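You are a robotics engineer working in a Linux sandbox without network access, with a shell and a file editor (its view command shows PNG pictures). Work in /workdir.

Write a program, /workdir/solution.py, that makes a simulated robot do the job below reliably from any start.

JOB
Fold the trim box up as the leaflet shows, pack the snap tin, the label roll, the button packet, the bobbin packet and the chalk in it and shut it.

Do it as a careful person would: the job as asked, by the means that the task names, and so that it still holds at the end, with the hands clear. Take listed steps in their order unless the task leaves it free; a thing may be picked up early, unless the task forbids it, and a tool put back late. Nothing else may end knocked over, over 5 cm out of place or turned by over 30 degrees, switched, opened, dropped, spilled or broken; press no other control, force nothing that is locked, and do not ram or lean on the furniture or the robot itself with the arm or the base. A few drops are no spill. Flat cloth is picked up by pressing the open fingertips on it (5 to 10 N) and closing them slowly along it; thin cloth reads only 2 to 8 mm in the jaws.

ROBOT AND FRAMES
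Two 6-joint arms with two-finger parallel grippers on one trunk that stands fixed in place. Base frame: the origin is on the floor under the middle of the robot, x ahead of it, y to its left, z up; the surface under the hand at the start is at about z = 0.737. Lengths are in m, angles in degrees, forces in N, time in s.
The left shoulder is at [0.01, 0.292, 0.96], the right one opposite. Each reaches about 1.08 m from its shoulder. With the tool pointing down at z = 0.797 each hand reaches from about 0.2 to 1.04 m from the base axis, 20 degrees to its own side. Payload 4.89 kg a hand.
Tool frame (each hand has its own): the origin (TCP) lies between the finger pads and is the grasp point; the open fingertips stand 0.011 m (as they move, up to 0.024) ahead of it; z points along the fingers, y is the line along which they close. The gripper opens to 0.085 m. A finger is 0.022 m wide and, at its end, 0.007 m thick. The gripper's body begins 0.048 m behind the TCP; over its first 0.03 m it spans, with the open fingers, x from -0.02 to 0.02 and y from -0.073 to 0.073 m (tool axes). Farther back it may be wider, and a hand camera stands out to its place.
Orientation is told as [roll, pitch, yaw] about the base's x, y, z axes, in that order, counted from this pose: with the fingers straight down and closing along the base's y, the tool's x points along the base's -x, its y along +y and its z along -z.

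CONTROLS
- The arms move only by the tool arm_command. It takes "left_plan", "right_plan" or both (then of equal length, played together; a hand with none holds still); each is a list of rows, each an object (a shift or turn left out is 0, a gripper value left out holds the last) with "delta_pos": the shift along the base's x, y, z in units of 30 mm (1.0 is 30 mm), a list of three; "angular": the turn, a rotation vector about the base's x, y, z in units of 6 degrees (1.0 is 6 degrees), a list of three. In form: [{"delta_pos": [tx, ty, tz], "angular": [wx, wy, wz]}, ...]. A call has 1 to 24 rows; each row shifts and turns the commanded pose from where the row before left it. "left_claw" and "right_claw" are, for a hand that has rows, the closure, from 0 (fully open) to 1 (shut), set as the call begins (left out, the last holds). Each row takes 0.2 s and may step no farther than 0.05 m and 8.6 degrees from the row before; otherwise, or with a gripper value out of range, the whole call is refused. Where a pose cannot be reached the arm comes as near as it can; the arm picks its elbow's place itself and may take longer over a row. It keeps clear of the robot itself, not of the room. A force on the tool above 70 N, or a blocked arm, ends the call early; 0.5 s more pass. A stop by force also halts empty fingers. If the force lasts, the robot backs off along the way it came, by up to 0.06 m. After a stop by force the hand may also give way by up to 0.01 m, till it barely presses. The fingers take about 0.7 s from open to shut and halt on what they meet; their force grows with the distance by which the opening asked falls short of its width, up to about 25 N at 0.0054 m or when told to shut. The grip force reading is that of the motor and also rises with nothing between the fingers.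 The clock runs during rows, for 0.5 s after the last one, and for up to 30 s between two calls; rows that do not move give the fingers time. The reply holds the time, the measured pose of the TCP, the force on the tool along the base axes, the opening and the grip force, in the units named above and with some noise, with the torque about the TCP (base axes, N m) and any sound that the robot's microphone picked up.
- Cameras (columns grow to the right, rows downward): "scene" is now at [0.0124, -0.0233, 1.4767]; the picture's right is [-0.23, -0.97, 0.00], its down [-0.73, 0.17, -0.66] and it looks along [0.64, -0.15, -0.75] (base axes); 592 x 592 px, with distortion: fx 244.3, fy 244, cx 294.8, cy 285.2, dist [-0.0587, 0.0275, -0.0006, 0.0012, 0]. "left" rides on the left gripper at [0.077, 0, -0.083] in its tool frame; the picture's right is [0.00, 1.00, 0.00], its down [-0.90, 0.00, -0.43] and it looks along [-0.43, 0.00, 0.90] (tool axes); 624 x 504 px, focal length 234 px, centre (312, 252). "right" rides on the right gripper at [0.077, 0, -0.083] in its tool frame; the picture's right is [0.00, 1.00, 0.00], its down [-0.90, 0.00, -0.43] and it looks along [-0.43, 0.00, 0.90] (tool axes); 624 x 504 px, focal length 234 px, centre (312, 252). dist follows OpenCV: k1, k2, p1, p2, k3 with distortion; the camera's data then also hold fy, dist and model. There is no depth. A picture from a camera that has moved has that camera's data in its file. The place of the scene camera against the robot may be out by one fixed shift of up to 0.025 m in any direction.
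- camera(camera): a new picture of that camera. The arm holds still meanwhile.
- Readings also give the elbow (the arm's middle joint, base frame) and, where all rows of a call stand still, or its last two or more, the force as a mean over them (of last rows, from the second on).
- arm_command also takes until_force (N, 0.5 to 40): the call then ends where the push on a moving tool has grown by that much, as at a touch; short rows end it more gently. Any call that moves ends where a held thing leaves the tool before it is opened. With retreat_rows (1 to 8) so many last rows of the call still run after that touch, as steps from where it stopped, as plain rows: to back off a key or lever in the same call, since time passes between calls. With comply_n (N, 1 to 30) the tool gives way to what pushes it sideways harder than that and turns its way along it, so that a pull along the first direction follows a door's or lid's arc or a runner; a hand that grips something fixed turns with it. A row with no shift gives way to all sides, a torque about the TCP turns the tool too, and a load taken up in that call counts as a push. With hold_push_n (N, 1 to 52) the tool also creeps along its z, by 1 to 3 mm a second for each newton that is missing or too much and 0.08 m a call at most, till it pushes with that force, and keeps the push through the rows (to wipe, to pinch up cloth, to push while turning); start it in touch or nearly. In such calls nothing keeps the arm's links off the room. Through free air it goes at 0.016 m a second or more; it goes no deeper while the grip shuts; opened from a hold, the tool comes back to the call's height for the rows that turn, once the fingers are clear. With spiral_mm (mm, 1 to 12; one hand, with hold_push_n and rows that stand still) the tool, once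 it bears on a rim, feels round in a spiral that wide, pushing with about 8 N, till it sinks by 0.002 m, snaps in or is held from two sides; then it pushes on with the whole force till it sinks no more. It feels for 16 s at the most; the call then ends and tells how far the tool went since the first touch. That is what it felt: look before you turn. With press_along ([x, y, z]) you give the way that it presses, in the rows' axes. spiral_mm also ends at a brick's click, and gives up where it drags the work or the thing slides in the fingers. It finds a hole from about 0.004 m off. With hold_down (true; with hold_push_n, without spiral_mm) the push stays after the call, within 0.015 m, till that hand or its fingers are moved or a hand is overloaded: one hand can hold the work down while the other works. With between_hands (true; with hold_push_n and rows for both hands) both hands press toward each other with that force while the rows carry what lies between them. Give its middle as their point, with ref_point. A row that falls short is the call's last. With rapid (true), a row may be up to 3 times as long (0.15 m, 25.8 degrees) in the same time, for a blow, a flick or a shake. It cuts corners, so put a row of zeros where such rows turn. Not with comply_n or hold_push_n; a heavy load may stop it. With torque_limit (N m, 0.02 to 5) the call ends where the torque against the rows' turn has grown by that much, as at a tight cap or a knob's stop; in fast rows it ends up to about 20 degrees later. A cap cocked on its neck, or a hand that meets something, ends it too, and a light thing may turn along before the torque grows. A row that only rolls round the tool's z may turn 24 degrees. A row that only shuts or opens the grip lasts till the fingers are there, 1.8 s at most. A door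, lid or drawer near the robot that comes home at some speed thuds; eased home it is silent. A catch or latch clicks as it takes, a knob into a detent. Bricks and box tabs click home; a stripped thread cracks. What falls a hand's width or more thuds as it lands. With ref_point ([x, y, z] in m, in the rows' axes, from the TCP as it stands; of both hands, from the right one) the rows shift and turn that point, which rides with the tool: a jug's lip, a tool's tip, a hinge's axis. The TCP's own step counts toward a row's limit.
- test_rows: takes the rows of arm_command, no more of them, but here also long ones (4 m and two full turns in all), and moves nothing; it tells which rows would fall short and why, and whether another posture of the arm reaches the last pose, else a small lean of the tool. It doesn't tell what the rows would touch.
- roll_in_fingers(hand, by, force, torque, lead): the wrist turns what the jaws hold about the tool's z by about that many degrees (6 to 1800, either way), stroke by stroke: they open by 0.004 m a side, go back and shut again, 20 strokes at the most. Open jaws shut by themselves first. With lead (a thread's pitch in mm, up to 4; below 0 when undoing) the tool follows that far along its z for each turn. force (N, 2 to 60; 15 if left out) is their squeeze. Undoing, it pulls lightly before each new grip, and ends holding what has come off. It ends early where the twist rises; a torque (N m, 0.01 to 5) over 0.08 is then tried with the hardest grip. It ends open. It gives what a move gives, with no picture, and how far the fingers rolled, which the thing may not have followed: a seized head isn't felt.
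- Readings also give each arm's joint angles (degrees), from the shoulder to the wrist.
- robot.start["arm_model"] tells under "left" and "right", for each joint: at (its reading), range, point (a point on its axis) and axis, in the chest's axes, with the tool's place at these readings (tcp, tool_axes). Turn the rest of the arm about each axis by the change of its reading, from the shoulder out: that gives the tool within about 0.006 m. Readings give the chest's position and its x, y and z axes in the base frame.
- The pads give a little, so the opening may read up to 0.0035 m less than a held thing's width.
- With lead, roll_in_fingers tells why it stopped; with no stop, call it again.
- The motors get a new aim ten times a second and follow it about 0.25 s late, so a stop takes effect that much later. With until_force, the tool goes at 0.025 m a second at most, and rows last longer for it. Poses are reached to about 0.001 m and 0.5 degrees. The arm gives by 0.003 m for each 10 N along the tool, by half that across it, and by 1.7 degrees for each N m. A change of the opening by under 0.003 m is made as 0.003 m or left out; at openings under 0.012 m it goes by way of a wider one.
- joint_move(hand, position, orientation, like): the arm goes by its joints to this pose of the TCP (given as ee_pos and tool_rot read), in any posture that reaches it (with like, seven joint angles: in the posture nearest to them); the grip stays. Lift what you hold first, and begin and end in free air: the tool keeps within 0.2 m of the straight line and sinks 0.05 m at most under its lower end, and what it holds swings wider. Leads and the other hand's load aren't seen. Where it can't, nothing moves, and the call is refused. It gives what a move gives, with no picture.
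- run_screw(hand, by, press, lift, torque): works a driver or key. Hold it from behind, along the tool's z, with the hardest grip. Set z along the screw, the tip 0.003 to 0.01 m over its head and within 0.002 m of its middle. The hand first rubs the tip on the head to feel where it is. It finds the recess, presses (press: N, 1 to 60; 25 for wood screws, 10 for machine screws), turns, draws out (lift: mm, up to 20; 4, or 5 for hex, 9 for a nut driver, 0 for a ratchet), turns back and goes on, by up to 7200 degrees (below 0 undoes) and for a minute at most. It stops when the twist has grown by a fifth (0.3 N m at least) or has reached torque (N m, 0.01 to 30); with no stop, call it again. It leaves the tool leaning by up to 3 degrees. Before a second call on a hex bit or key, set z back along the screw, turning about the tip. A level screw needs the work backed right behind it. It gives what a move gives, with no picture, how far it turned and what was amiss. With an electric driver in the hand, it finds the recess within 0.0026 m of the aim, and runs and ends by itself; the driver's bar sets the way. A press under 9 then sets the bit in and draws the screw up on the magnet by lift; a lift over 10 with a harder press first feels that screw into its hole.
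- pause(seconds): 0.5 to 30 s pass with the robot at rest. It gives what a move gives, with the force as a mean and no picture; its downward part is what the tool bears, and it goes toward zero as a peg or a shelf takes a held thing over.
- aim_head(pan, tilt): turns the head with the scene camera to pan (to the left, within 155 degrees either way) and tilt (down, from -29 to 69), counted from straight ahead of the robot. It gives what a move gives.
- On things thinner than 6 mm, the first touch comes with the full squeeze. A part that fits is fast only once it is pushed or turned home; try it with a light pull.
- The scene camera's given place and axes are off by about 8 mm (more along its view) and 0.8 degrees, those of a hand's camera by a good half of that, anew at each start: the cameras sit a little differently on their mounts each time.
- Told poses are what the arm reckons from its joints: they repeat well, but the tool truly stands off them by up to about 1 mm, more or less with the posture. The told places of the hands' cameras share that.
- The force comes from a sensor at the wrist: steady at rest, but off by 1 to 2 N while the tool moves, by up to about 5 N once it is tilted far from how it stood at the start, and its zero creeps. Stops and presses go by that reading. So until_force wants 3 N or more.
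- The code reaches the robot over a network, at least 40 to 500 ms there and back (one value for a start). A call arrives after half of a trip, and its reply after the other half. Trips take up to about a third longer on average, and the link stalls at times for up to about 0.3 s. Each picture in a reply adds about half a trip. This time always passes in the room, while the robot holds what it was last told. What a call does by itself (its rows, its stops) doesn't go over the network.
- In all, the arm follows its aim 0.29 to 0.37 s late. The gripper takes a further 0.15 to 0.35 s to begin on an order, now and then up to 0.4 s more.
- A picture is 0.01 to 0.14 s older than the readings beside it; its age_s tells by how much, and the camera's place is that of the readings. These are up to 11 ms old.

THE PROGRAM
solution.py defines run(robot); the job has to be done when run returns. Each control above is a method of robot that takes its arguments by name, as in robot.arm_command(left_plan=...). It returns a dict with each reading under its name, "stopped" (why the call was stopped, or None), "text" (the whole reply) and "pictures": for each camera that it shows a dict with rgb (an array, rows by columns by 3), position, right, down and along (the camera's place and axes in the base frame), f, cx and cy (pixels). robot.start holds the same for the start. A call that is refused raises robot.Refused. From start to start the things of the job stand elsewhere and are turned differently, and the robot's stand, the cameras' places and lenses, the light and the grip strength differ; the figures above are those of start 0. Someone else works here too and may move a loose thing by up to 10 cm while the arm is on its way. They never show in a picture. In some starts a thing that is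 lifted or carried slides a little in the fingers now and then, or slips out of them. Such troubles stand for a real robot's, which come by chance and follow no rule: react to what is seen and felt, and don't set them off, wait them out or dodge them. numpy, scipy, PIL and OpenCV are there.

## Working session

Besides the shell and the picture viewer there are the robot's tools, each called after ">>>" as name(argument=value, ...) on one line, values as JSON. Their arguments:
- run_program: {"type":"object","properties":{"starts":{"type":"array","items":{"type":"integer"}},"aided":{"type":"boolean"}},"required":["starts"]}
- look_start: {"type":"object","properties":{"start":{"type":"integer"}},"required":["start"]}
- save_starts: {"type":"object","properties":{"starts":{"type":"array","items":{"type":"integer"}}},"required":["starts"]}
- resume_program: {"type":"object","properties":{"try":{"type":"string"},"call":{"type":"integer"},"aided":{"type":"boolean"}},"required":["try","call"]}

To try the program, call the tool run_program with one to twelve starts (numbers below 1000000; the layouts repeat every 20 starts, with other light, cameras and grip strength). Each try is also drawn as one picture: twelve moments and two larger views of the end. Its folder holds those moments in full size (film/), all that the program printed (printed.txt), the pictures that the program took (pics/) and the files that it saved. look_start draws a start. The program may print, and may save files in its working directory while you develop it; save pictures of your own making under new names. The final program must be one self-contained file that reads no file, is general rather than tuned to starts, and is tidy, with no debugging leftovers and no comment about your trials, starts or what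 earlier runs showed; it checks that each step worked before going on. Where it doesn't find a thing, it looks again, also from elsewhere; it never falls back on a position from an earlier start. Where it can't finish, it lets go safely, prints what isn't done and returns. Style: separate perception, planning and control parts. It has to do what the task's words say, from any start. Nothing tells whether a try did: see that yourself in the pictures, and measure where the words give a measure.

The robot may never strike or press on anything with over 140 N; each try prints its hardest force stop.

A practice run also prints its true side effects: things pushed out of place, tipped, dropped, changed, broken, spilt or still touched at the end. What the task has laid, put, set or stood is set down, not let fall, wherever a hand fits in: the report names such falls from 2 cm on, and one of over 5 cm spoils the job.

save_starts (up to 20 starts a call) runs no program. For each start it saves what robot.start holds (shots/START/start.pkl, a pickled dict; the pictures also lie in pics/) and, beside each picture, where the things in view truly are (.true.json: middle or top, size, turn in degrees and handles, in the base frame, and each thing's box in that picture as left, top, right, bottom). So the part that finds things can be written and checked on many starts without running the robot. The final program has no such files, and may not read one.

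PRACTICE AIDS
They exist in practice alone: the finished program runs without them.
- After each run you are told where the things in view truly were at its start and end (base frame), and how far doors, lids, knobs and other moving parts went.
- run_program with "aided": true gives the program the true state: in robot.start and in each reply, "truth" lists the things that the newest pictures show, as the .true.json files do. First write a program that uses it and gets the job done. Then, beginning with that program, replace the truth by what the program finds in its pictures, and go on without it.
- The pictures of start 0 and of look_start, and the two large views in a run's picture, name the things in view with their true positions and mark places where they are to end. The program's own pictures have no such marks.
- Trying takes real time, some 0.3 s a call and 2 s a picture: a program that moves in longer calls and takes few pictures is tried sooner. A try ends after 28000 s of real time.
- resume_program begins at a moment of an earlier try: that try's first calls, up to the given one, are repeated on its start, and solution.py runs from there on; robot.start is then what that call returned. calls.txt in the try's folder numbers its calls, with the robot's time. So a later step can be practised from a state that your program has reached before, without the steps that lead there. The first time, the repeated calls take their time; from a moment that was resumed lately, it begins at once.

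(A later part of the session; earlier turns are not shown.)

>>> run_program(starts=[6103,6104,6107,6110,6112,6113,6114,6115,6117,6118])

```text
start 6103: the program ran to its end; ended at 840 s after 473 calls; force stops 0; side effects: none; picture: runs/080_start6103/film.png
truly, at the start (base frame, m): trim box middle [0.746, 0.084, 0.738], turned 16.0 degrees; snap tin middle [0.662, -0.219, 0.746], turned -177.0 degrees; trim box inside top [0.745, 0.086, 0.74], turned 16.0 degrees; label roll middle [0.99, 0.494, 0.747], turned 82.0 degrees; button packet middle [0.737, -0.271, 0.747], turned -180.0 degrees; bobbin packet middle [0.884, -0.197, 0.747], turned -143.0 degrees; chalk middle [0.773, 0.522, 0.745], turned -161.0 degrees; trim box lid flap middle [0.656, 0.389, 0.738], turned to 0.0 degrees (shut 90.0, open 0.0); trim box lid middle [0.685, 0.292, 0.738], turned to 0.0 degrees (shut 90.0, open 0.0); trim box right lid wing middle [0.785, 0.324, 0.738], turned to 0.0 degrees (shut 90.0, open 0.0); trim box left lid wing middle [0.583, 0.265, 0.738], turned to 0.0 degrees (shut 90.0, open 0.0); trim box left front ear middle [0.666, -0.056, 0.738], turned to -0.0 degrees (shut 90.0, open 0.0); trim box back wall middle [0.714, 0.191, 0.738], turned to -0.0 degrees (shut 90.0, open 0.0); trim box inner wall middle [0.792, -0.074, 0.738], turned to 0.0 degrees (shut 90.0, open 0.0); trim box right back ear middle [0.825, 0.222, 0.738], turned to 0.0 degrees (shut 90.0, open 0.0); trim box wall top middle [0.784, -0.048, 0.738], turned to -0.0 degrees (shut 90.0, open 0.0)
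truly, at the end (base frame, m): trim box lid middle [0.717, 0.006, 0.785], turned to 93.1 degrees (shut 90.0, open 0.0); trim box left lid wing middle [0.632, 0.003, 0.767], turned to 93.9 degrees (shut 90.0, open 0.0); trim box left side middle [0.625, -0.001, 0.763], turned to 89.3 degrees (shut 90.0, open 0.0); trim box back wall middle [0.717, 0.086, 0.763], turned to 87.7 degrees (shut 90.0, open 0.0); trim box wall top middle [0.717, -0.085, 0.786], turned to 90.3 degrees (shut 90.0, open 0.0); trim box lid flap middle [0.717, -0.076, 0.764], turned to 86.6 degrees (shut 90.0, open 0.0); trim box inner wall middle [0.717, -0.081, 0.763], turned to 88.8 degrees (shut 90.0, open 0.0); trim box front wall middle [0.717, -0.088, 0.763], turned to 89.4 degrees (shut 90.0, open 0.0); trim box right side middle [0.809, -0.001, 0.763], turned to 89.3 degrees (shut 90.0, open 0.0); leaflet middle [1.076, -0.03, 0.87], turned -83.0 degrees
truly, parts that move: trim box lid flap turns from 90 (shut) to 0 (open) degrees: 0 at the start, 0 to 115.7 on the way, 86.6 at the end; trim box lid turns from 90 (shut) to 0 (open) degrees: 0 at the start, 0 to 93.1 on the way, 93.1 at the end; trim box right lid wing turns from 90 (shut) to 0 (open) degrees: 0 at the start, 0 to 157.6 on the way, 94 at the end; trim box left lid wing turns from 90 (shut) to 0 (open) degrees: 0 at the start, 0 to 157.4 on the way, 93.9 at the end; trim box left front ear turns from 90 (shut) to 0 (open) degrees: -0 at the start, -51.6 to 148.4 on the way, 89.6 at the end; trim box back wall turns from 90 (shut) to 0 (open) degrees: -0 at the start, -0.1 to 90.6 on the way, 87.7 at the end; trim box inner wall turns from 90 (shut) to 0 (open) degrees: 0 at the start, -1 to 108.5 on the way, 88.8 at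 the end; trim box right back ear turns from 90 (shut) to 0 (open) degrees: 0 at the start, -40 to 156.8 on the way, 89.4 at the end
Trying again: the bobbin packet is not in the fingers.
The box is folded, packed and shut.

start 6104: the program ran to its end; ended at 796 s after 430 calls; force stops 0; side effects: none; picture: runs/080_start6104/film.png
truly, at the start (base frame, m): trim box middle [0.799, -0.03, 0.743], turned 21.0 degrees; snap tin middle [0.858, -0.3, 0.751], turned 144.0 degrees; trim box inside top [0.798, -0.028, 0.744], turned 21.0 degrees; label roll middle [0.913, 0.305, 0.751], turned 174.0 degrees; button packet middle [0.645, -0.339, 0.751], turned -87.0 degrees; bobbin packet middle [0.696, -0.429, 0.752], turned 174.0 degrees; chalk middle [0.918, 0.427, 0.75], turned 164.0 degrees; trim box lid flap middle [0.685, 0.266, 0.743], turned to 0.0 degrees (shut 90.0, open 0.0); trim box lid middle [0.721, 0.172, 0.743], turned to 0.0 degrees (shut 90.0, open 0.0); trim box left lid wing middle [0.622, 0.137, 0.743], turned to 0.0 degrees (shut 90.0, open 0.0); trim box right lid wing middle [0.819, 0.213, 0.743], turned to 0.0 degrees (shut 90.0, open 0.0); trim box left front ear middle [0.732, -0.176, 0.743], turned to -0.0 degrees (shut 90.0, open 0.0); trim box back wall middle [0.759, 0.074, 0.743], turned to -0.0 degrees (shut 90.0, open 0.0); trim box left back ear middle [0.652, 0.032, 0.743], turned to 0.0 degrees (shut 90.0, open 0.0); trim box left side middle [0.691, -0.071, 0.743], turned to 0.0 degrees (shut 90.0, open 0.0); trim box right back ear middle [0.867, 0.114, 0.743], turned to 0.0 degrees (shut 90.0, open 0.0)
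truly, at the end (base frame, m): trim box lid middle [0.703, 0.032, 0.789], turned to 93.2 degrees (shut 90.0, open 0.0); trim box left lid wing middle [0.617, 0.029, 0.77], turned to 93.3 degrees (shut 90.0, open 0.0); trim box left side middle [0.611, 0.025, 0.767], turned to 89.4 degrees (shut 90.0, open 0.0); trim box back wall middle [0.703, 0.113, 0.767], turned to 88.0 degrees (shut 90.0, open 0.0); trim box wall top middle [0.703, -0.058, 0.791], turned to 91.4 degrees (shut 90.0, open 0.0); trim box lid flap middle [0.703, -0.05, 0.767], turned to 86.5 degrees (shut 90.0, open 0.0); trim box inner wall middle [0.703, -0.054, 0.767], turned to 87.7 degrees (shut 90.0, open 0.0); trim box front wall middle [0.703, -0.061, 0.767], turned to 89.4 degrees (shut 90.0, open 0.0); trim box right side middle [0.795, 0.026, 0.767], turned to 90.1 degrees (shut 90.0, open 0.0); leaflet middle [1.068, -0.036, 0.874], turned -81.0 degrees
truly, parts that move: trim box lid flap turns from 90 (shut) to 0 (open) degrees: 0 at the start, 0 to 116.1 on the way, 86.5 at the end; trim box lid turns from 90 (shut) to 0 (open) degrees: 0 at the start, 0 to 93.2 on the way, 93.2 at the end; trim box left lid wing turns from 90 (shut) to 0 (open) degrees: 0 at the start, 0 to 156.4 on the way, 93.3 at the end; trim box right lid wing turns from 90 (shut) to 0 (open) degrees: 0 at the start, 0 to 157.8 on the way, 94.1 at the end; trim box left front ear turns from 90 (shut) to 0 (open) degrees: -0 at the start, -60 to 149.3 on the way, 89.6 at the end; trim box back wall turns from 90 (shut) to 0 (open) degrees: -0 at the start, -0.1 to 90.6 on the way, 88 at the end; trim box left back ear turns from 90 (shut) to 0 (open) degrees: 0 at the start, -59.9 to 157.2 on the way, 89.4 at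 the end; trim box left side turns from 90 (shut) to 0 (open) degrees: 0 at the start, 0 to 155 on the way, 89.4 at the end
The box is folded, packed and shut.

start 6107: the program ran to its end; ended at 800 s after 453 calls; force stops 0; side effects: none; picture: runs/080_start6107/film.png
truly, at the start (base frame, m): trim box middle [0.639, 0.172, 0.741], turned -155.0 degrees; snap tin middle [0.957, -0.143, 0.749], turned -52.0 degrees; trim box inside top [0.64, 0.171, 0.743], turned -155.0 degrees; label roll middle [0.519, 0.433, 0.75], turned -126.0 degrees; button packet middle [0.873, -0.2, 0.75], turned 67.0 degrees; bobbin packet middle [0.735, -0.334, 0.75], turned -171.0 degrees; chalk middle [0.658, 0.469, 0.748], turned 10.0 degrees; trim box inner wall middle [0.57, 0.323, 0.741], turned to 0.0 degrees (shut 90.0, open 0.0); trim box wall top middle [0.582, 0.298, 0.741], turned to -0.0 degrees (shut 90.0, open 0.0); trim box front wall middle [0.593, 0.273, 0.741], turned to -0.0 degrees (shut 90.0, open 0.0); trim box right front ear middle [0.487, 0.227, 0.741], turned to -0.0 degrees (shut 90.0, open 0.0); trim box left front ear middle [0.697, 0.323, 0.741], turned to -0.0 degrees (shut 90.0, open 0.0); trim box right side middle [0.534, 0.124, 0.741], turned to 0.0 degrees (shut 90.0, open 0.0); trim box right lid wing middle [0.634, -0.071, 0.741], turned to 0.0 degrees (shut 90.0, open 0.0); trim box right back ear middle [0.58, 0.024, 0.741], turned to 0.0 degrees (shut 90.0, open 0.0); trim box left side middle [0.744, 0.22, 0.741], turned to 0.0 degrees (shut 90.0, open 0.0)
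truly, at the end (base frame, m): trim box lid middle [0.657, 0.095, 0.788], turned to 93.4 degrees (shut 90.0, open 0.0); trim box right lid wing middle [0.571, 0.084, 0.769], turned to 92.9 degrees (shut 90.0, open 0.0); trim box right back ear middle [0.605, 0.009, 0.766], turned to 89.4 degrees (shut 90.0, open 0.0); trim box right side middle [0.565, 0.087, 0.765], turned to 89.4 degrees (shut 90.0, open 0.0); trim box back wall middle [0.67, 0.015, 0.765], turned to 87.7 degrees (shut 90.0, open 0.0); trim box wall top middle [0.642, 0.184, 0.789], turned to 91.8 degrees (shut 90.0, open 0.0); trim box right front ear middle [0.581, 0.174, 0.766], turned to 89.6 degrees (shut 90.0, open 0.0); trim box lid flap middle [0.644, 0.176, 0.766], turned to 86.3 degrees (shut 90.0, open 0.0); trim box inner wall middle [0.643, 0.18, 0.765], turned to 87.4 degrees (shut 90.0, open 0.0); trim box front wall middle [0.642, 0.188, 0.765], turned to 89.4 degrees (shut 90.0, open 0.0); trim box left side middle [0.746, 0.116, 0.765], turned to 89.4 degrees (shut 90.0, open 0.0); leaflet middle [0.985, 0.24, 0.872], turned -71.0 degrees
truly, parts that move: trim box inner wall turns from 90 (shut) to 0 (open) degrees: 0 at the start, -1.2 to 109.1 on the way, 87.4 at the end; trim box wall top turns from 90 (shut) to 0 (open) degrees: -0 at the start, -0.1 to 98.8 on the way, 91.8 at the end; trim box front wall turns from 90 (shut) to 0 (open) degrees: -0 at the start, -0 to 90.6 on the way, 89.4 at the end; trim box right front ear turns from 90 (shut) to 0 (open) degrees: -0 at the start, -56.7 to 148.2 on the way, 89.6 at the end; trim box left front ear turns from 90 (shut) to 0 (open) degrees: -0 at the start, -51.9 to 150.7 on the way, 89.6 at the end; trim box right side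 turns from 90 (shut) to 0 (open) degrees: 0 at the start, 0 to 154 on the way, 89.4 at the end; trim box right lid wing turns from 90 (shut) to 0 (open) degrees: 0 at the start, 0 to 155.7 on the way, 92.9 at the end; trim box right back ear turns from 90 (shut) to 0 (open) degrees: 0 at the start, -56.7 to 156.9 on the way, 89.4 at the end
The box is folded, packed and shut.

start 6110: the program ran to its end; ended at 851 s after 482 calls; force stops 0; side effects: none; picture: runs/080_start6110/film.png
truly, at the start (base frame, m): trim box middle [0.623, 0.198, 0.737], turned 174.0 degrees; snap tin middle [0.839, -0.234, 0.745], turned -1.0 degrees; trim box inside top [0.623, 0.196, 0.739], turned 174.0 degrees; label roll middle [0.611, 0.542, 0.746], turned 78.0 degrees; button packet middle [0.762, -0.264, 0.746], turned -56.0 degrees; bobbin packet middle [0.526, -0.207, 0.746], turned 146.0 degrees; chalk middle [0.489, 0.429, 0.744], turned -63.0 degrees; trim box lid flap middle [0.592, -0.118, 0.737], turned to 0.0 degrees (shut 90.0, open 0.0); trim box inner wall middle [0.639, 0.362, 0.737], turned to 0.0 degrees (shut 90.0, open 0.0); trim box wall top middle [0.637, 0.335, 0.737], turned to -0.0 degrees (shut 90.0, open 0.0); trim box front wall middle [0.634, 0.308, 0.737], turned to -0.0 degrees (shut 90.0, open 0.0); trim box right front ear middle [0.519, 0.321, 0.737], turned to -0.0 degrees (shut 90.0, open 0.0); trim box right lid wing middle [0.496, -0.01, 0.737], turned to 0.0 degrees (shut 90.0, open 0.0); trim box lid middle [0.602, -0.018, 0.737], turned to 0.0 degrees (shut 90.0, open 0.0); trim box left front ear middle [0.749, 0.298, 0.737], turned to -0.0 degrees (shut 90.0, open 0.0); trim box left lid wing middle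 [0.706, -0.031, 0.737], turned to 0.0 degrees (shut 90.0, open 0.0)
truly, at the end (base frame, m): trim box lid middle [0.631, 0.074, 0.784], turned to 91.8 degrees (shut 90.0, open 0.0); trim box right lid wing middle [0.545, 0.07, 0.765], turned to 93.7 degrees (shut 90.0, open 0.0); trim box right back ear middle [0.572, -0.008, 0.762], turned to 89.5 degrees (shut 90.0, open 0.0); trim box right side middle [0.539, 0.073, 0.761], turned to 89.3 degrees (shut 90.0, open 0.0); trim box back wall middle [0.637, -0.007, 0.761], turned to 89.1 degrees (shut 90.0, open 0.0); trim box wall top middle [0.624, 0.163, 0.785], turned to 90.5 degrees (shut 90.0, open 0.0); trim box right front ear middle [0.562, 0.158, 0.762], turned to 89.6 degrees (shut 90.0, open 0.0); trim box lid flap middle [0.625, 0.155, 0.763], turned to 88.2 degrees (shut 90.0, open 0.0); trim box inner wall middle [0.625, 0.159, 0.762], turned to 88.7 degrees (shut 90.0, open 0.0); trim box front wall middle [0.624, 0.166, 0.761], turned to 89.4 degrees (shut 90.0, open 0.0); trim box left side middle [0.722, 0.087, 0.761], turned to 89.3 degrees (shut 90.0, open 0.0); leaflet middle [0.983, 0.1, 0.868], turned -77.0 degrees
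truly, parts that move: trim box lid flap turns from 90 (shut) to 0 (open) degrees: 0 at the start, 0 to 118.6 on the way, 88.2 at the end; trim box inner wall turns from 90 (shut) to 0 (open) degrees: 0 at the start, -1 to 108.6 on the way, 88.7 at the end; trim box wall top turns from 90 (shut) to 0 (open) degrees: -0 at the start, -0.1 to 99.1 on the way, 90.5 at the end; trim box front wall turns from 90 (shut) to 0 (open) degrees: -0 at the start, -0 to 90.8 on the way, 89.4 at the end; trim box right front ear turns from 90 (shut) to 0 (open) degrees: -0 at the start, -50.9 to 147.1 on the way, 89.6 at the end; trim box right lid wing turns from 90 (shut) to 0 (open) degrees: 0 at the start, 0 to 157.1 on the way, 93.7 at the end; trim box lid turns from 90 (shut) to 0 (open) degrees: 0 at the start, 0 to 91.8 on the way, 91.8 at the end; trim box left front ear turns from 90 (shut) to 0 (open) degrees: -0 at the start, -46.5 to 149.9 on the way, 89.6 at the end
The box is folded, packed and shut.

start 6112: the program ran to its end; ended at 799 s after 468 calls; force stops 0; side effects: none; picture: runs/080_start6112/film.png
truly, at the start (base frame, m): trim box middle [0.657, -0.057, 0.737], turned -28.0 degrees; snap tin middle [0.537, -0.398, 0.745], turned -145.0 degrees; trim box inside top [0.658, -0.055, 0.738], turned -28.0 degrees; label roll middle [0.472, 0.045, 0.745], turned 157.0 degrees; button packet middle [0.666, -0.461, 0.745], turned -142.0 degrees; bobbin packet middle [0.819, -0.268, 0.746], turned -144.0 degrees; chalk middle [0.925, 0.231, 0.744], turned -104.0 degrees; trim box left lid wing middle [0.666, 0.187, 0.737], turned to 0.0 degrees (shut 90.0, open 0.0); trim box lid middle [0.758, 0.135, 0.737], turned to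 0.0 degrees (shut 90.0, open 0.0); trim box left back ear middle [0.606, 0.095, 0.737], turned to 0.0 degrees (shut 90.0, open 0.0); trim box lid flap middle [0.805, 0.224, 0.737], turned to 0.0 degrees (shut 90.0, open 0.0); trim box back wall middle [0.709, 0.041, 0.737], turned to -0.0 degrees (shut 90.0, open 0.0); trim box inner wall middle [0.58, -0.203, 0.737], turned to 0.0 degrees (shut 90.0, open 0.0); trim box wall top middle [0.592, -0.179, 0.737], turned to -0.0 degrees (shut 90.0, open 0.0); trim box front wall middle [0.605, -0.155, 0.737], turned to -0.0 degrees (shut 90.0, open 0.0); trim box left front ear middle [0.502, -0.102, 0.737], turned to -0.0 degrees (shut 90.0, open 0.0)
truly, at the end (base frame, m): trim box lid middle [0.628, 0.007, 0.784], turned to 92.9 degrees (shut 90.0, open 0.0); trim box left lid wing middle [0.542, 0.004, 0.765], turned to 93.3 degrees (shut 90.0, open 0.0); trim box left back ear middle [0.563, 0.084, 0.761], turned to 89.4 degrees (shut 90.0, open 0.0); trim box left side middle [0.536, 0.0, 0.761], turned to 89.3 degrees (shut 90.0, open 0.0); trim box back wall middle [0.628, 0.088, 0.761], turned to 87.8 degrees (shut 90.0, open 0.0); trim box wall top middle [0.627, -0.084, 0.785], turned to 90.5 degrees (shut 90.0, open 0.0); trim box lid flap middle [0.627, -0.075, 0.764], turned to 86.9 degrees (shut 90.0, open 0.0); trim box inner wall middle [0.627, -0.08, 0.761], turned to 88.6 degrees (shut 90.0, open 0.0); trim box front wall middle [0.627, -0.087, 0.761], turned to 89.4 degrees (shut 90.0, open 0.0); trim box right side middle [0.72, 0.0, 0.761], turned to 89.3 degrees (shut 90.0, open 0.0); leaflet middle [0.976, -0.146, 0.868], turned -86.0 degrees
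truly, parts that move: trim box left lid wing turns from 90 (shut) to 0 (open) degrees: 0 at the start, 0 to 156.5 on the way, 93.3 at the end; trim box lid turns from 90 (shut) to 0 (open) degrees: 0 at the start, 0 to 92.9 on the way, 92.9 at the end; trim box left back ear turns from 90 (shut) to 0 (open) degrees: 0 at the start, -50.7 to 156.4 on the way, 89.4 at the end; trim box lid flap turns from 90 (shut) to 0 (open) degrees: 0 at the start, 0 to 116.4 on the way, 86.9 at the end; trim box back wall turns from 90 (shut) to 0 (open) degrees: -0 at the start, -0.1 to 90.6 on the way, 87.8 at the end; trim box inner wall turns from 90 (shut) to 0 (open) degrees: 0 at the start, -0.9 to 108.4 on the way, 88.6 at the end; trim box wall top turns from 90 (shut) to 0 (open) degrees: -0 at the start, -0.1 to 98.4 on the way, 90.5 at the end; trim box front wall turns from 90 (shut) to 0 (open) degrees: -0 at the start, -0 to 90.1 on the way, 89.4 at the end
The box is folded, packed and shut.

start 6113: the program ran to its end; ended at 905 s after 442 calls; force stops 0; side effects: none; picture: runs/080_start6113/film.png
truly, at the start (base frame, m): trim box middle [0.837, 0.064, 0.744], turned 180.0 degrees; snap tin middle [0.715, -0.384, 0.752], turned 55.0 degrees; trim box inside top [0.837, 0.063, 0.745], turned 180.0 degrees; label roll middle [0.783, 0.359, 0.752], turned -140.0 degrees; button packet middle [0.844, -0.384, 0.752], turned -141.0 degrees; bobbin packet middle [0.622, -0.471, 0.753], turned 2.0 degrees; chalk middle [0.671, 0.259, 0.751], turned 54.0 degrees; trim box right front ear middle [0.722, 0.177, 0.744], turned to -0.0 degrees (shut 90.0, open 0.0); trim box right side middle [0.721, 0.064, 0.744], turned to 0.0 degrees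 (shut 90.0, open 0.0); trim box inner wall middle [0.837, 0.229, 0.744], turned to 0.0 degrees (shut 90.0, open 0.0); trim box right lid wing middle [0.731, -0.155, 0.744], turned to 0.0 degrees (shut 90.0, open 0.0); trim box wall top middle [0.837, 0.202, 0.744], turned to -0.0 degrees (shut 90.0, open 0.0); trim box front wall middle [0.837, 0.175, 0.744], turned to -0.0 degrees (shut 90.0, open 0.0); trim box lid flap middle [0.836, -0.253, 0.744], turned to 0.0 degrees (shut 90.0, open 0.0); trim box right back ear middle [0.721, -0.046, 0.744], turned to 0.0 degrees (shut 90.0, open 0.0); trim box lid middle [0.837, -0.152, 0.744], turned to 0.0 degrees (shut 90.0, open 0.0)
truly, at the end (base frame, m): trim box lid middle [0.713, 0.019, 0.791], turned to 93.3 degrees (shut 90.0, open 0.0); trim box right lid wing middle [0.627, 0.014, 0.772], turned to 93.6 degrees (shut 90.0, open 0.0); trim box right side middle [0.621, 0.017, 0.768], turned to 90.3 degrees (shut 90.0, open 0.0); trim box back wall middle [0.72, -0.061, 0.768], turned to 87.4 degrees (shut 90.0, open 0.0); trim box wall top middle [0.704, 0.109, 0.792], turned to 91.2 degrees (shut 90.0, open 0.0); trim box lid flap middle [0.705, 0.101, 0.77], turned to 86.3 degrees (shut 90.0, open 0.0); trim box inner wall middle [0.704, 0.105, 0.768], turned to 87.9 degrees (shut 90.0, open 0.0); trim box front wall middle [0.704, 0.112, 0.768], turned to 89.4 degrees (shut 90.0, open 0.0); trim box left side middle [0.803, 0.035, 0.768], turned to 89.5 degrees (shut 90.0, open 0.0); leaflet middle [1.086, -0.068, 0.875], turned -94.0 degrees
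truly, parts that move: trim box right front ear turns from 90 (shut) to 0 (open) degrees: -0 at the start, -54.8 to 148.7 on the way, 89.6 at the end; trim box right side turns from 90 (shut) to 0 (open) degrees: 0 at the start, 0 to 153.5 on the way, 90.3 at the end; trim box inner wall turns from 90 (shut) to 0 (open) degrees: 0 at the start, -1.1 to 108 on the way, 87.9 at the end; trim box right lid wing turns from 90 (shut) to 0 (open) degrees: 0 at the start, 0 to 156.9 on the way, 93.6 at the end; trim box wall top turns from 90 (shut) to 0 (open) degrees: -0 at the start, -0.1 to 99.1 on the way, 91.2 at the end; trim box front wall turns from 90 (shut) to 0 (open) degrees: -0 at the start, -0 to 90.9 on the way, 89.4 at the end; trim box lid flap turns from 90 (shut) to 0 (open) degrees: 0 at the start, 0 to 114.7 on the way, 86.3 at the end; trim box right back ear turns from 90 (shut) to 0 (open) degrees: 0 at the start, -54.8 to 156.1 on the way, 89.4 at the end
The box is folded, packed and shut.

start 6114: the program ran to its end; ended at 813 s after 451 calls; force stops 0; side effects: none; picture: runs/080_start6114/film.png
truly, at the start (base frame, m): trim box middle [0.738, -0.031, 0.734], turned -24.0 degrees; snap tin middle [0.747, -0.355, 0.742], turned -154.0 degrees; trim box inside top [0.739, -0.03, 0.736], turned -24.0 degrees; label roll middle [0.936, 0.417, 0.743], turned 92.0 degrees; button packet middle [0.638, -0.314, 0.743], turned 51.0 degrees; bobbin packet middle [0.843, -0.399, 0.743], turned 136.0 degrees; chalk middle [0.686, 0.352, 0.741], turned -169.0 degrees; trim box left lid wing middle [0.731, 0.212, 0.734], turned to 0.0 degrees (shut 90.0, open 0.0); trim box left back ear middle [0.678, 0.116, 0.734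], turned to 0.0 degrees (shut 90.0, open 0.0); trim box inner wall middle [0.671, -0.182, 0.734], turned to 0.0 degrees (shut 90.0, open 0.0); trim box lid middle [0.826, 0.166, 0.734], turned to 0.0 degrees (shut 90.0, open 0.0); trim box lid flap middle [0.867, 0.259, 0.734], turned to 0.0 degrees (shut 90.0, open 0.0); trim box wall top middle [0.682, -0.158, 0.734], turned to -0.0 degrees (shut 90.0, open 0.0); trim box left front ear middle [0.587, -0.087, 0.734], turned to -0.0 degrees (shut 90.0, open 0.0); trim box back wall middle [0.783, 0.07, 0.734], turned to -0.0 degrees (shut 90.0, open 0.0); trim box front wall middle [0.693, -0.133, 0.734], turned to -0.0 degrees (shut 90.0, open 0.0)
truly, at the end (base frame, m): trim box lid middle [0.761, 0.006, 0.781], turned to 93.0 degrees (shut 90.0, open 0.0); trim box left lid wing middle [0.675, 0.004, 0.762], turned to 93.2 degrees (shut 90.0, open 0.0); trim box left back ear middle [0.697, 0.083, 0.759], turned to 89.4 degrees (shut 90.0, open 0.0); trim box left side middle [0.669, 0.0, 0.758], turned to 89.3 degrees (shut 90.0, open 0.0); trim box back wall middle [0.762, 0.087, 0.758], turned to 87.9 degrees (shut 90.0, open 0.0); trim box wall top middle [0.76, -0.084, 0.782], turned to 90.7 degrees (shut 90.0, open 0.0); trim box lid flap middle [0.76, -0.076, 0.76], turned to 86.8 degrees (shut 90.0, open 0.0); trim box inner wall middle [0.76, -0.08, 0.759], turned to 88.4 degrees (shut 90.0, open 0.0); trim box front wall middle [0.76, -0.088, 0.758], turned to 89.4 degrees (shut 90.0, open 0.0); trim box right side middle [0.853, -0.002, 0.758], turned to 89.3 degrees (shut 90.0, open 0.0); leaflet middle [1.078, 0.021, 0.865], turned -94.0 degrees
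truly, parts that move: trim box left lid wing turns from 90 (shut) to 0 (open) degrees: 0 at the start, 0 to 156.3 on the way, 93.2 at the end; trim box left back ear turns from 90 (shut) to 0 (open) degrees: 0 at the start, -53 to 157.6 on the way, 89.4 at the end; trim box inner wall turns from 90 (shut) to 0 (open) degrees: 0 at the start, -1 to 108.7 on the way, 88.4 at the end; trim box lid turns from 90 (shut) to 0 (open) degrees: 0 at the start, -0.1 to 93 on the way, 93 at the end; trim box lid flap turns from 90 (shut) to 0 (open) degrees: 0 at the start, 0 to 118.6 on the way, 86.8 at the end; trim box wall top turns from 90 (shut) to 0 (open) degrees: -0 at the start, -0.1 to 99 on the way, 90.7 at the end; trim box left front ear turns from 90 (shut) to 0 (open) degrees: -0 at the start, -53 to 150.2 on the way, 89.6 at the end; trim box back wall turns from 90 (shut) to 0 (open) degrees: -0 at the start, -0.1 to 90.6 on the way, 87.9 at the end
The box is folded, packed and shut.

start 6115: the program ran to its end; ended at 977 s after 474 calls; force stops 0; side effects: none; picture: runs/080_start6115/film.png
truly, at the start (base frame, m): trim box middle [0.746, 0.106, 0.74], turned 172.0 degrees; snap tin middle [1.056, -0.324, 0.748], turned -14.0 degrees; trim box inside top [0.746, 0.104, 0.741], turned 172.0 degrees; label roll middle [0.702, 0.375, 0.748], turned 109.0 degrees; button packet middle [0.89, -0.279, 0.748], turned 1.0 degrees; bobbin packet middle [0.971, -0.13, 0.749], turned -168.0 degrees; chalk middle [0.967, 0.018, 0.747], turned -156.0 degrees; trim box right front ear middle [0.647, 0.234, 0.74], turned to -0.0 degrees (shut 90.0, open 0.0); trim box inner wall middle [0.769, 0.27, 0.74], turned to 0.0 degrees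 (shut 90.0, open 0.0); trim box wall top middle [0.765, 0.243, 0.74], turned to -0.0 degrees (shut 90.0, open 0.0); trim box front wall middle [0.761, 0.216, 0.74], turned to -0.0 degrees (shut 90.0, open 0.0); trim box right side middle [0.631, 0.122, 0.74], turned to 0.0 degrees (shut 90.0, open 0.0); trim box left front ear middle [0.876, 0.201, 0.74], turned to -0.0 degrees (shut 90.0, open 0.0); trim box right back ear middle [0.616, 0.013, 0.74], turned to 0.0 degrees (shut 90.0, open 0.0); trim box left side middle [0.86, 0.09, 0.74], turned to 0.0 degrees (shut 90.0, open 0.0); trim box back wall middle [0.73, -0.004, 0.74], turned to -0.0 degrees (shut 90.0, open 0.0)
truly, at the end (base frame, m): trim box lid middle [0.75, -0.003, 0.787], turned to 93.3 degrees (shut 90.0, open 0.0); trim box right lid wing middle [0.664, 0.005, 0.768], turned to 92.1 degrees (shut 90.0, open 0.0); trim box right back ear middle [0.681, -0.075, 0.764], turned to 89.4 degrees (shut 90.0, open 0.0); trim box right side middle [0.659, 0.01, 0.764], turned to 89.4 degrees (shut 90.0, open 0.0); trim box back wall middle [0.745, -0.083, 0.764], turned to 87.6 degrees (shut 90.0, open 0.0); trim box wall top middle [0.756, 0.088, 0.788], turned to 91.3 degrees (shut 90.0, open 0.0); trim box lid flap middle [0.755, 0.079, 0.766], turned to 86.4 degrees (shut 90.0, open 0.0); trim box inner wall middle [0.755, 0.084, 0.764], turned to 87.9 degrees (shut 90.0, open 0.0); trim box front wall middle [0.756, 0.091, 0.764], turned to 89.4 degrees (shut 90.0, open 0.0); trim box left side middle [0.842, -0.001, 0.764], turned to 89.4 degrees (shut 90.0, open 0.0)
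truly, parts that move: trim box right front ear turns from 90 (shut) to 0 (open) degrees: -0 at the start, -55.9 to 149.2 on the way, 89.6 at the end; trim box inner wall turns from 90 (shut) to 0 (open) degrees: 0 at the start, -1 to 108.6 on the way, 87.9 at the end; trim box wall top turns from 90 (shut) to 0 (open) degrees: -0 at the start, -0.2 to 98.7 on the way, 91.3 at the end; trim box front wall turns from 90 (shut) to 0 (open) degrees: -0 at the start, -0 to 90.5 on the way, 89.4 at the end; trim box right side turns from 90 (shut) to 0 (open) degrees: 0 at the start, 0 to 153.8 on the way, 89.4 at the end; trim box left front ear turns from 90 (shut) to 0 (open) degrees: -0 at the start, -58.8 to 149 on the way, 89.6 at the end; trim box right back ear turns from 90 (shut) to 0 (open) degrees: 0 at the start, -55.9 to 155.7 on the way, 89.4 at the end; trim box left side turns from 90 (shut) to 0 (open) degrees: 0 at the start, 0 to 154.7 on the way, 89.4 at the end
Trying again: stopped in row 16 (right hand): the held thing left the tool; the commanded pose is now the measured one.
The box is folded, packed and shut.

start 6117: the program ran to its end; ended at 903 s after 456 calls; force stops 0; side effects: none; picture: runs/080_start6117/film.png
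truly, at the start (base frame, m): trim box middle [0.684, -0.089, 0.751], turned 7.0 degrees; snap tin middle [0.701, -0.351, 0.759], turned -147.0 degrees; trim box inside top [0.683, -0.088, 0.753], turned 7.0 degrees; label roll middle [0.585, 0.411, 0.76], turned 98.0 degrees; button packet middle [0.869, -0.429, 0.76], turned -47.0 degrees; bobbin packet middle [0.874, 0.029, 0.76], turned -93.0 degrees; chalk middle [0.707, 0.317, 0.758], turned 35.0 degrees; trim box left lid wing middle [0.553, 0.116, 0.751], turned to 0.0 degrees (shut 90.0, open 0.0); trim box lid middle [0.659, 0.126, 0.751], turned to 0.0 degrees (shut 90.0, open 0.0); trim box lid flap middle [0.647, 0.226, 0.751], turned to 0.0 degrees (shut 90.0, open 0.0); trim box left back ear middle [0.556, 0.007, 0.751], turned to 0.0 degrees (shut 90.0, open 0.0); trim box back wall middle [0.671, 0.021, 0.751], turned to -0.0 degrees (shut 90.0, open 0.0); trim box right lid wing middle [0.763, 0.141, 0.751], turned to 0.0 degrees (shut 90.0, open 0.0); trim box left front ear middle [0.582, -0.214, 0.751], turned to -0.0 degrees (shut 90.0, open 0.0); trim box inner wall middle [0.703, -0.253, 0.751], turned to 0.0 degrees (shut 90.0, open 0.0); trim box wall top middle [0.7, -0.227, 0.751], turned to -0.0 degrees (shut 90.0, open 0.0)
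truly, at the end (base frame, m): trim box lid middle [0.654, -0.093, 0.798], turned to 93.3 degrees (shut 90.0, open 0.0); trim box left lid wing middle [0.568, -0.09, 0.779], turned to 94.6 degrees (shut 90.0, open 0.0); trim box left back ear middle [0.594, -0.013, 0.775], turned to 89.4 degrees (shut 90.0, open 0.0); trim box left side middle [0.562, -0.094, 0.775], turned to 89.3 degrees (shut 90.0, open 0.0); trim box back wall middle [0.659, -0.013, 0.775], turned to 87.5 degrees (shut 90.0, open 0.0); trim box wall top middle [0.647, -0.184, 0.799], turned to 91.3 degrees (shut 90.0, open 0.0); trim box lid flap middle [0.648, -0.176, 0.777], turned to 86.3 degrees (shut 90.0, open 0.0); trim box left front ear middle [0.585, -0.179, 0.775], turned to 89.6 degrees (shut 90.0, open 0.0); trim box inner wall middle [0.648, -0.18, 0.775], turned to 87.9 degrees (shut 90.0, open 0.0); trim box front wall middle [0.647, -0.187, 0.775], turned to 89.4 degrees (shut 90.0, open 0.0); trim box right side middle [0.744, -0.107, 0.775], turned to 91.0 degrees (shut 90.0, open 0.0); leaflet middle [1.019, -0.121, 0.882], turned -92.0 degrees
truly, parts that move: trim box left lid wing turns from 90 (shut) to 0 (open) degrees: 0 at the start, 0 to 158.4 on the way, 94.6 at the end; trim box lid turns from 90 (shut) to 0 (open) degrees: 0 at the start, 0 to 93.3 on the way, 93.3 at the end; trim box lid flap turns from 90 (shut) to 0 (open) degrees: 0 at the start, 0 to 115.7 on the way, 86.3 at the end; trim box left back ear turns from 90 (shut) to 0 (open) degrees: 0 at the start, -54 to 155.1 on the way, 89.4 at the end; trim box back wall turns from 90 (shut) to 0 (open) degrees: -0 at the start, -0.1 to 90.6 on the way, 87.5 at the end; trim box right lid wing turns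 from 90 (shut) to 0 (open) degrees: 0 at the start, 0 to 157.6 on the way, 94 at the end; trim box left front ear turns from 90 (shut) to 0 (open) degrees: -0 at the start, -54.1 to 149.4 on the way, 89.6 at the end; trim box inner wall turns from 90 (shut) to 0 (open) degrees: 0 at the start, -1.1 to 107.9 on the way, 87.9 at the end
The box is folded, packed and shut.

start 6118: the program ran to its end; ended at 778 s after 440 calls; force stops 0; side effects: none; picture: runs/080_start6118/film.png
truly, at the start (base frame, m): trim box middle [0.705, -0.021, 0.74], turned 1.0 degrees; snap tin middle [0.634, -0.317, 0.748], turned 33.0 degrees; trim box inside top [0.705, -0.02, 0.742], turned 1.0 degrees; label roll middle [0.775, 0.403, 0.749], turned 134.0 degrees; button packet middle [0.916, -0.463, 0.749], turned -42.0 degrees; bobbin packet middle [0.688, -0.47, 0.749], turned 46.0 degrees; chalk middle [0.974, 0.286, 0.747], turned -142.0 degrees; trim box lid middle [0.7, 0.195, 0.74], turned to 0.0 degrees (shut 90.0, open 0.0); trim box left lid wing middle [0.594, 0.195, 0.74], turned to 0.0 degrees (shut 90.0, open 0.0); trim box back wall middle [0.703, 0.089, 0.74], turned to -0.0 degrees (shut 90.0, open 0.0); trim box left back ear middle [0.587, 0.086, 0.74], turned to 0.0 degrees (shut 90.0, open 0.0); trim box lid flap middle [0.697, 0.296, 0.74], turned to 0.0 degrees (shut 90.0, open 0.0); trim box right lid wing middle [0.805, 0.201, 0.74], turned to 0.0 degrees (shut 90.0, open 0.0); trim box right back ear middle [0.818, 0.092, 0.74], turned to 0.0 degrees (shut 90.0, open 0.0); trim box left side middle [0.59, -0.024, 0.74], turned to 0.0 degrees (shut 90.0, open 0.0); trim box right side middle [0.821, -0.019, 0.74], turned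 to 0.0 degrees (shut 90.0, open 0.0)
truly, at the end (base frame, m): trim box lid middle [0.711, -0.018, 0.787], turned to 93.3 degrees (shut 90.0, open 0.0); trim box left lid wing middle [0.625, -0.021, 0.768], turned to 92.7 degrees (shut 90.0, open 0.0); trim box left back ear middle [0.646, 0.059, 0.764], turned to 89.4 degrees (shut 90.0, open 0.0); trim box left side middle [0.619, -0.025, 0.764], turned to 89.4 degrees (shut 90.0, open 0.0); trim box back wall middle [0.711, 0.063, 0.764], turned to 87.4 degrees (shut 90.0, open 0.0); trim box wall top middle [0.711, -0.108, 0.788], turned to 90.9 degrees (shut 90.0, open 0.0); trim box lid flap middle [0.711, -0.1, 0.766], turned to 86.3 degrees (shut 90.0, open 0.0); trim box left front ear middle [0.648, -0.108, 0.765], turned to 89.6 degrees (shut 90.0, open 0.0); trim box inner wall middle [0.711, -0.104, 0.764], turned to 88.2 degrees (shut 90.0, open 0.0); trim box front wall middle [0.711, -0.112, 0.764], turned to 89.4 degrees (shut 90.0, open 0.0); trim box right side middle [0.802, -0.025, 0.764], turned to 89.6 degrees (shut 90.0, open 0.0); leaflet middle [1.062, -0.001, 0.871], turned -94.0 degrees
truly, parts that move: trim box lid turns from 90 (shut) to 0 (open) degrees: 0 at the start, 0 to 93.3 on the way, 93.3 at the end; trim box left lid wing turns from 90 (shut) to 0 (open) degrees: 0 at the start, 0 to 155.6 on the way, 92.7 at the end; trim box back wall turns from 90 (shut) to 0 (open) degrees: -0 at the start, -0.1 to 90.6 on the way, 87.4 at the end; trim box left back ear turns from 90 (shut) to 0 (open) degrees: 0 at the start, -44.6 to 156.3 on the way, 89.4 at the end; trim box lid flap turns from 90 (shut) to 0 (open) degrees: 0 at the start, 0 to 113.6 on the way, 86.3 at the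 end; trim box right lid wing turns from 90 (shut) to 0 (open) degrees: 0 at the start, 0 to 156.3 on the way, 93.1 at the end; trim box right back ear turns from 90 (shut) to 0 (open) degrees: 0 at the start, -39.9 to 158.6 on the way, 89.4 at the end; trim box left side turns from 90 (shut) to 0 (open) degrees: 0 at the start, 0 to 150.7 on the way, 89.4 at the end
The box is folded, packed and shut.
```

```bash
cd /workdir && cmp solution.py keep/final_d.py && echo same && python3 dev/ends.py 80 && cat dev/ends.py && ls runs | tail -25 && cat runs/080_start6115/printed.txt
```

```text
same
exec(open('/workdir/dev/off.py').read())
ims=[]
for d in sorted(glob.glob('/workdir/runs/%03d_*'%int(sys.argv[1]))):
    fs=sorted(glob.glob(d+'/pics/*.png'),key=lambda f:int(os.path.basename(f).split('_')[0]))
    k=max(i for i,f in enumerate(fs) if 'scene' in f)
    a=cv2.resize(loadpic(fs[k+3])['rgb'][50:330,150:480],(198,168),interpolation=cv2.INTER_AREA); b=cv2.resize(loadpic(fs[-3])['rgb'][150:374,183:447],(198,168),interpolation=cv2.INTER_AREA)
    cv2.putText(a,d.split('start')[-1],(2,12),0,.45,(255,255,0),1); ims+=[a,b]
sheet(ims,8)
076_start5018
076_start5019
077_start5017
078_start5017
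078_start6100
078_start6101
078_start6102
078_start6105
078_start6106
078_start6108
078_start6109
078_start6111
078_start6116
078_start6119
079_start5017
080_start6103
080_start6104
080_start6107
080_start6110
080_start6112
080_start6113
080_start6114
080_start6115
080_start6117
080_start6118
Trying again: stopped in row 16 (right hand): the held thing left the tool; the commanded pose is now the measured one.
The box is folded, packed and shut.
```

View /workdir/pics/m.png

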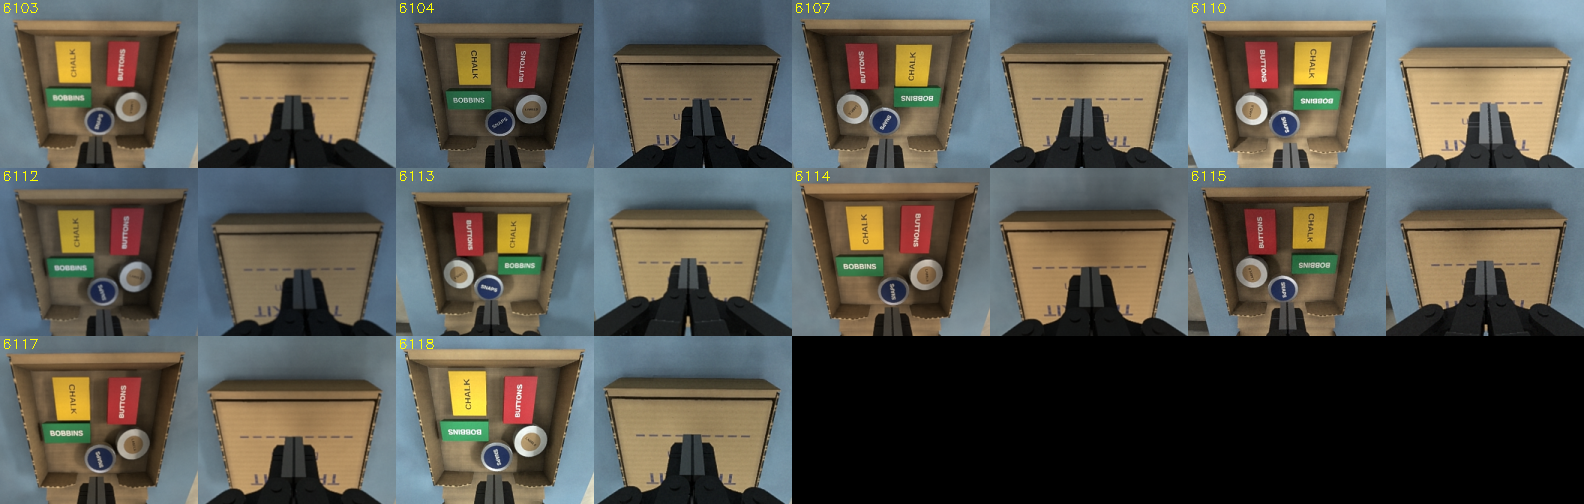

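```bash
cd /workdir && for r in 080_start6115 076_start5015; do echo == $r; ls runs/$r; grep -n -i -B6 -A6 "left the tool" runs/$r/calls.txt | cut -c1-260; done; grep -l "left the tool" runs/*/printed.txt | while read f; do echo $f; grep "left the tool" $f | cut -c1-110; done
```

```text
== 080_start6115
calls.txt
film
film.png
pics
printed.txt
solution.py
== 076_start5015
calls.txt
film
film.png
pics
printed.txt
solution.py
runs/062_start158/printed.txt
Trying again: stopped in row 6 (right hand): the held thing left the tool; the commanded pose is now the measu
runs/063_start205/printed.txt
Trying again: stopped in row 5 (right hand): the held thing left the tool; the commanded pose is now the measu
runs/074_start27402/printed.txt
Trying again: stopped in row 8 (left hand): the held thing left the tool; the commanded pose is now the measur
runs/074_start3052/printed.txt
Trying again: stopped in row 6 (left hand): the held thing left the tool; the commanded pose is now the measur
runs/075_start5002/printed.txt
Trying again: stopped in row 5 (right hand): the held thing left the tool; the commanded pose is now the measu
Trying again: stopped in row 7 (right hand): the held thing left the tool; the commanded pose is now the measu
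runs/075_start5006/printed.txt
Trying again: stopped in row 7 (right hand): the held thing left the tool; the commanded pose is now the measu
runs/076_start5015/printed.txt
Trying again: stopped in row 16 (right hand): the held thing left the tool; the commanded pose is now the meas
runs/076_start5017/printed.txt
Trying again: stopped in row 11 (left hand): the held thing left the tool; the commanded pose is now the measu
runs/080_start6115/printed.txt
Trying again: stopped in row 16 (right hand): the held thing left the tool; the commanded pose is now the meas
```

```bash
cd /workdir && ls runs | awk -F'start' '{ if ($2 % 20 == 15) print }'; head -c 1500 runs/080_start6115/calls.txt; wc -l runs/080_start6115/calls.txt; ls runs/080_start6115/pics | tr '\n' ' '
```

```text
041_start35
044_start15
047_start115
054_start135
060_start155
064_start215
076_start5015
080_start6115
1 2.7 s arm_command
2 4.1 s pause
3 5.5 s aim_head
4 5.8 s camera
5 10.4 s arm_command
6 11.7 s pause
7 12.0 s camera
8 12.4 s camera
9 16.2 s arm_command
10 17.6 s pause
11 17.9 s camera
12 18.4 s camera
13 22.2 s arm_command
14 23.6 s pause
15 23.9 s camera
16 24.4 s camera
17 30.2 s arm_command
18 31.4 s arm_command
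19 32.8 s pause
20 33.1 s camera
21 33.5 s camera
22 35.0 s arm_command
23 37.7 s arm_command
24 39.1 s arm_command
25 40.6 s arm_command
26 43.3 s arm_command
27 44.6 s arm_command
28 48.8 s arm_command
29 50.2 s pause
30 50.6 s camera
31 55.6 s arm_command
32 57.0 s pause
33 57.3 s camera
34 59.3 s arm_command
35 61.6 s arm_command
36 64.1 s arm_command
37 66.9 s arm_command
38 69.7 s arm_command
39 71.5 s arm_command
40 73.3 s arm_command
41 74.7 s pause
42 74.9 s camera
43 78.9 s arm_command
44 80.2 s pause
45 80.5 s camera
46 81.0 s camera
47 83.1 s arm_command
48 85.3 s arm_command
49 90.7 s arm_command
50 92.5 s arm_command
51 94.2 s arm_command
52 96.0 s arm_command
53 97.3 s pause
54 97.6 s camera
55 98.0 s camera
56 100.6 s arm_command
57 103.2 s arm_command
58 104.6 s pause
59 104.9 s camera
60 107.7 s arm_command
61 109.1 s arm_command
62 111.1 s arm_command
63 112.5 s arm_command
64 113.9 s arm_command
65 115.3 s arm_command
66 116.7 s arm_command
67 118.1 s arm_command
68 119.5 s arm_command
69 120.8 s arm_command
70 122.2 s arm_command
71 124.5 s arm_command
72 126.5 s arm_command
73 128.5 s arm_command
74 131.4 s arm_command
75 142.3 s pause
76 474 runs/080_start6115/calls.txt
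000_left.json 000_left.png 000_right.json 000_right.png 000_scene.json 000_scene.png 005_scene.json 005_scene.png 009_left.json 009_left.png 010_right.json 010_right.png 014_left.json 014_left.png 015_right.json 015_right.png 019_left.json 019_left.png 020_right.json 020_right.png 025_left.json 025_left.png 026_right.json 026_right.png 038_scene.json 038_scene.png 042_right.json 042_right.png 054_right.json 054_right.png 058_left.json 058_left.png 059_right.json 059_right.png 070_left.json 070_left.png 071_right.json 071_right.png 076_left.json 076_left.png 103_left.json 103_left.png 104_right.json 104_right.png 108_left.json 108_left.png 133_left.json 133_left.png 134_right.json 134_right.png 139_left.json 139_left.png 142_left.json 142_left.png 155_left.json 155_left.png 156_right.json 156_right.png 160_left.json 160_left.png 165_left.json 165_left.png 214_left.json 214_left.png 224_left.json 224_left.png 225_right.json 225_right.png 230_right.json 230_right.png 243_left.json 243_left.png 244_right.json 244_right.png 247_right.json 247_right.png 253_right.json 253_right.png 280_left.json 280_left.png 281_right.json 281_right.png 286_right.json 286_right.png 312_left.json 312_left.png 313_right.json 313_right.png 318_right.json 318_right.png 341_left.json 341_left.png 342_right.json 342_right.png 346_right.json 346_right.png 360_left.json 360_left.png 361_right.json 361_right.png 373_left.json 373_left.png 374_right.json 374_right.png 379_right.json 379_right.png 389_right.json 389_right.png 392_right.json 392_right.png 402_right.json 402_right.png 408_left.json 408_left.png 417_left.json 417_left.png 423_right.json 423_right.png 434_right.json 434_right.png 437_right.json 437_right.png 445_right.json 445_right.png 448_right.json 448_right.png 458_right.json 458_right.png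 462_right.json 462_right.png 472_right.json 472_right.png 475_right.json 475_right.png 486_right.json 486_right.png 489_scene.json 489_scene.png 492_left.json 492_left.png 493_right.json 493_right.png 496_left.json 496_left.png 508_left.json 508_left.png 524_left.json 524_left.png 525_right.json 525_right.png 528_left.json 528_left.png 
```

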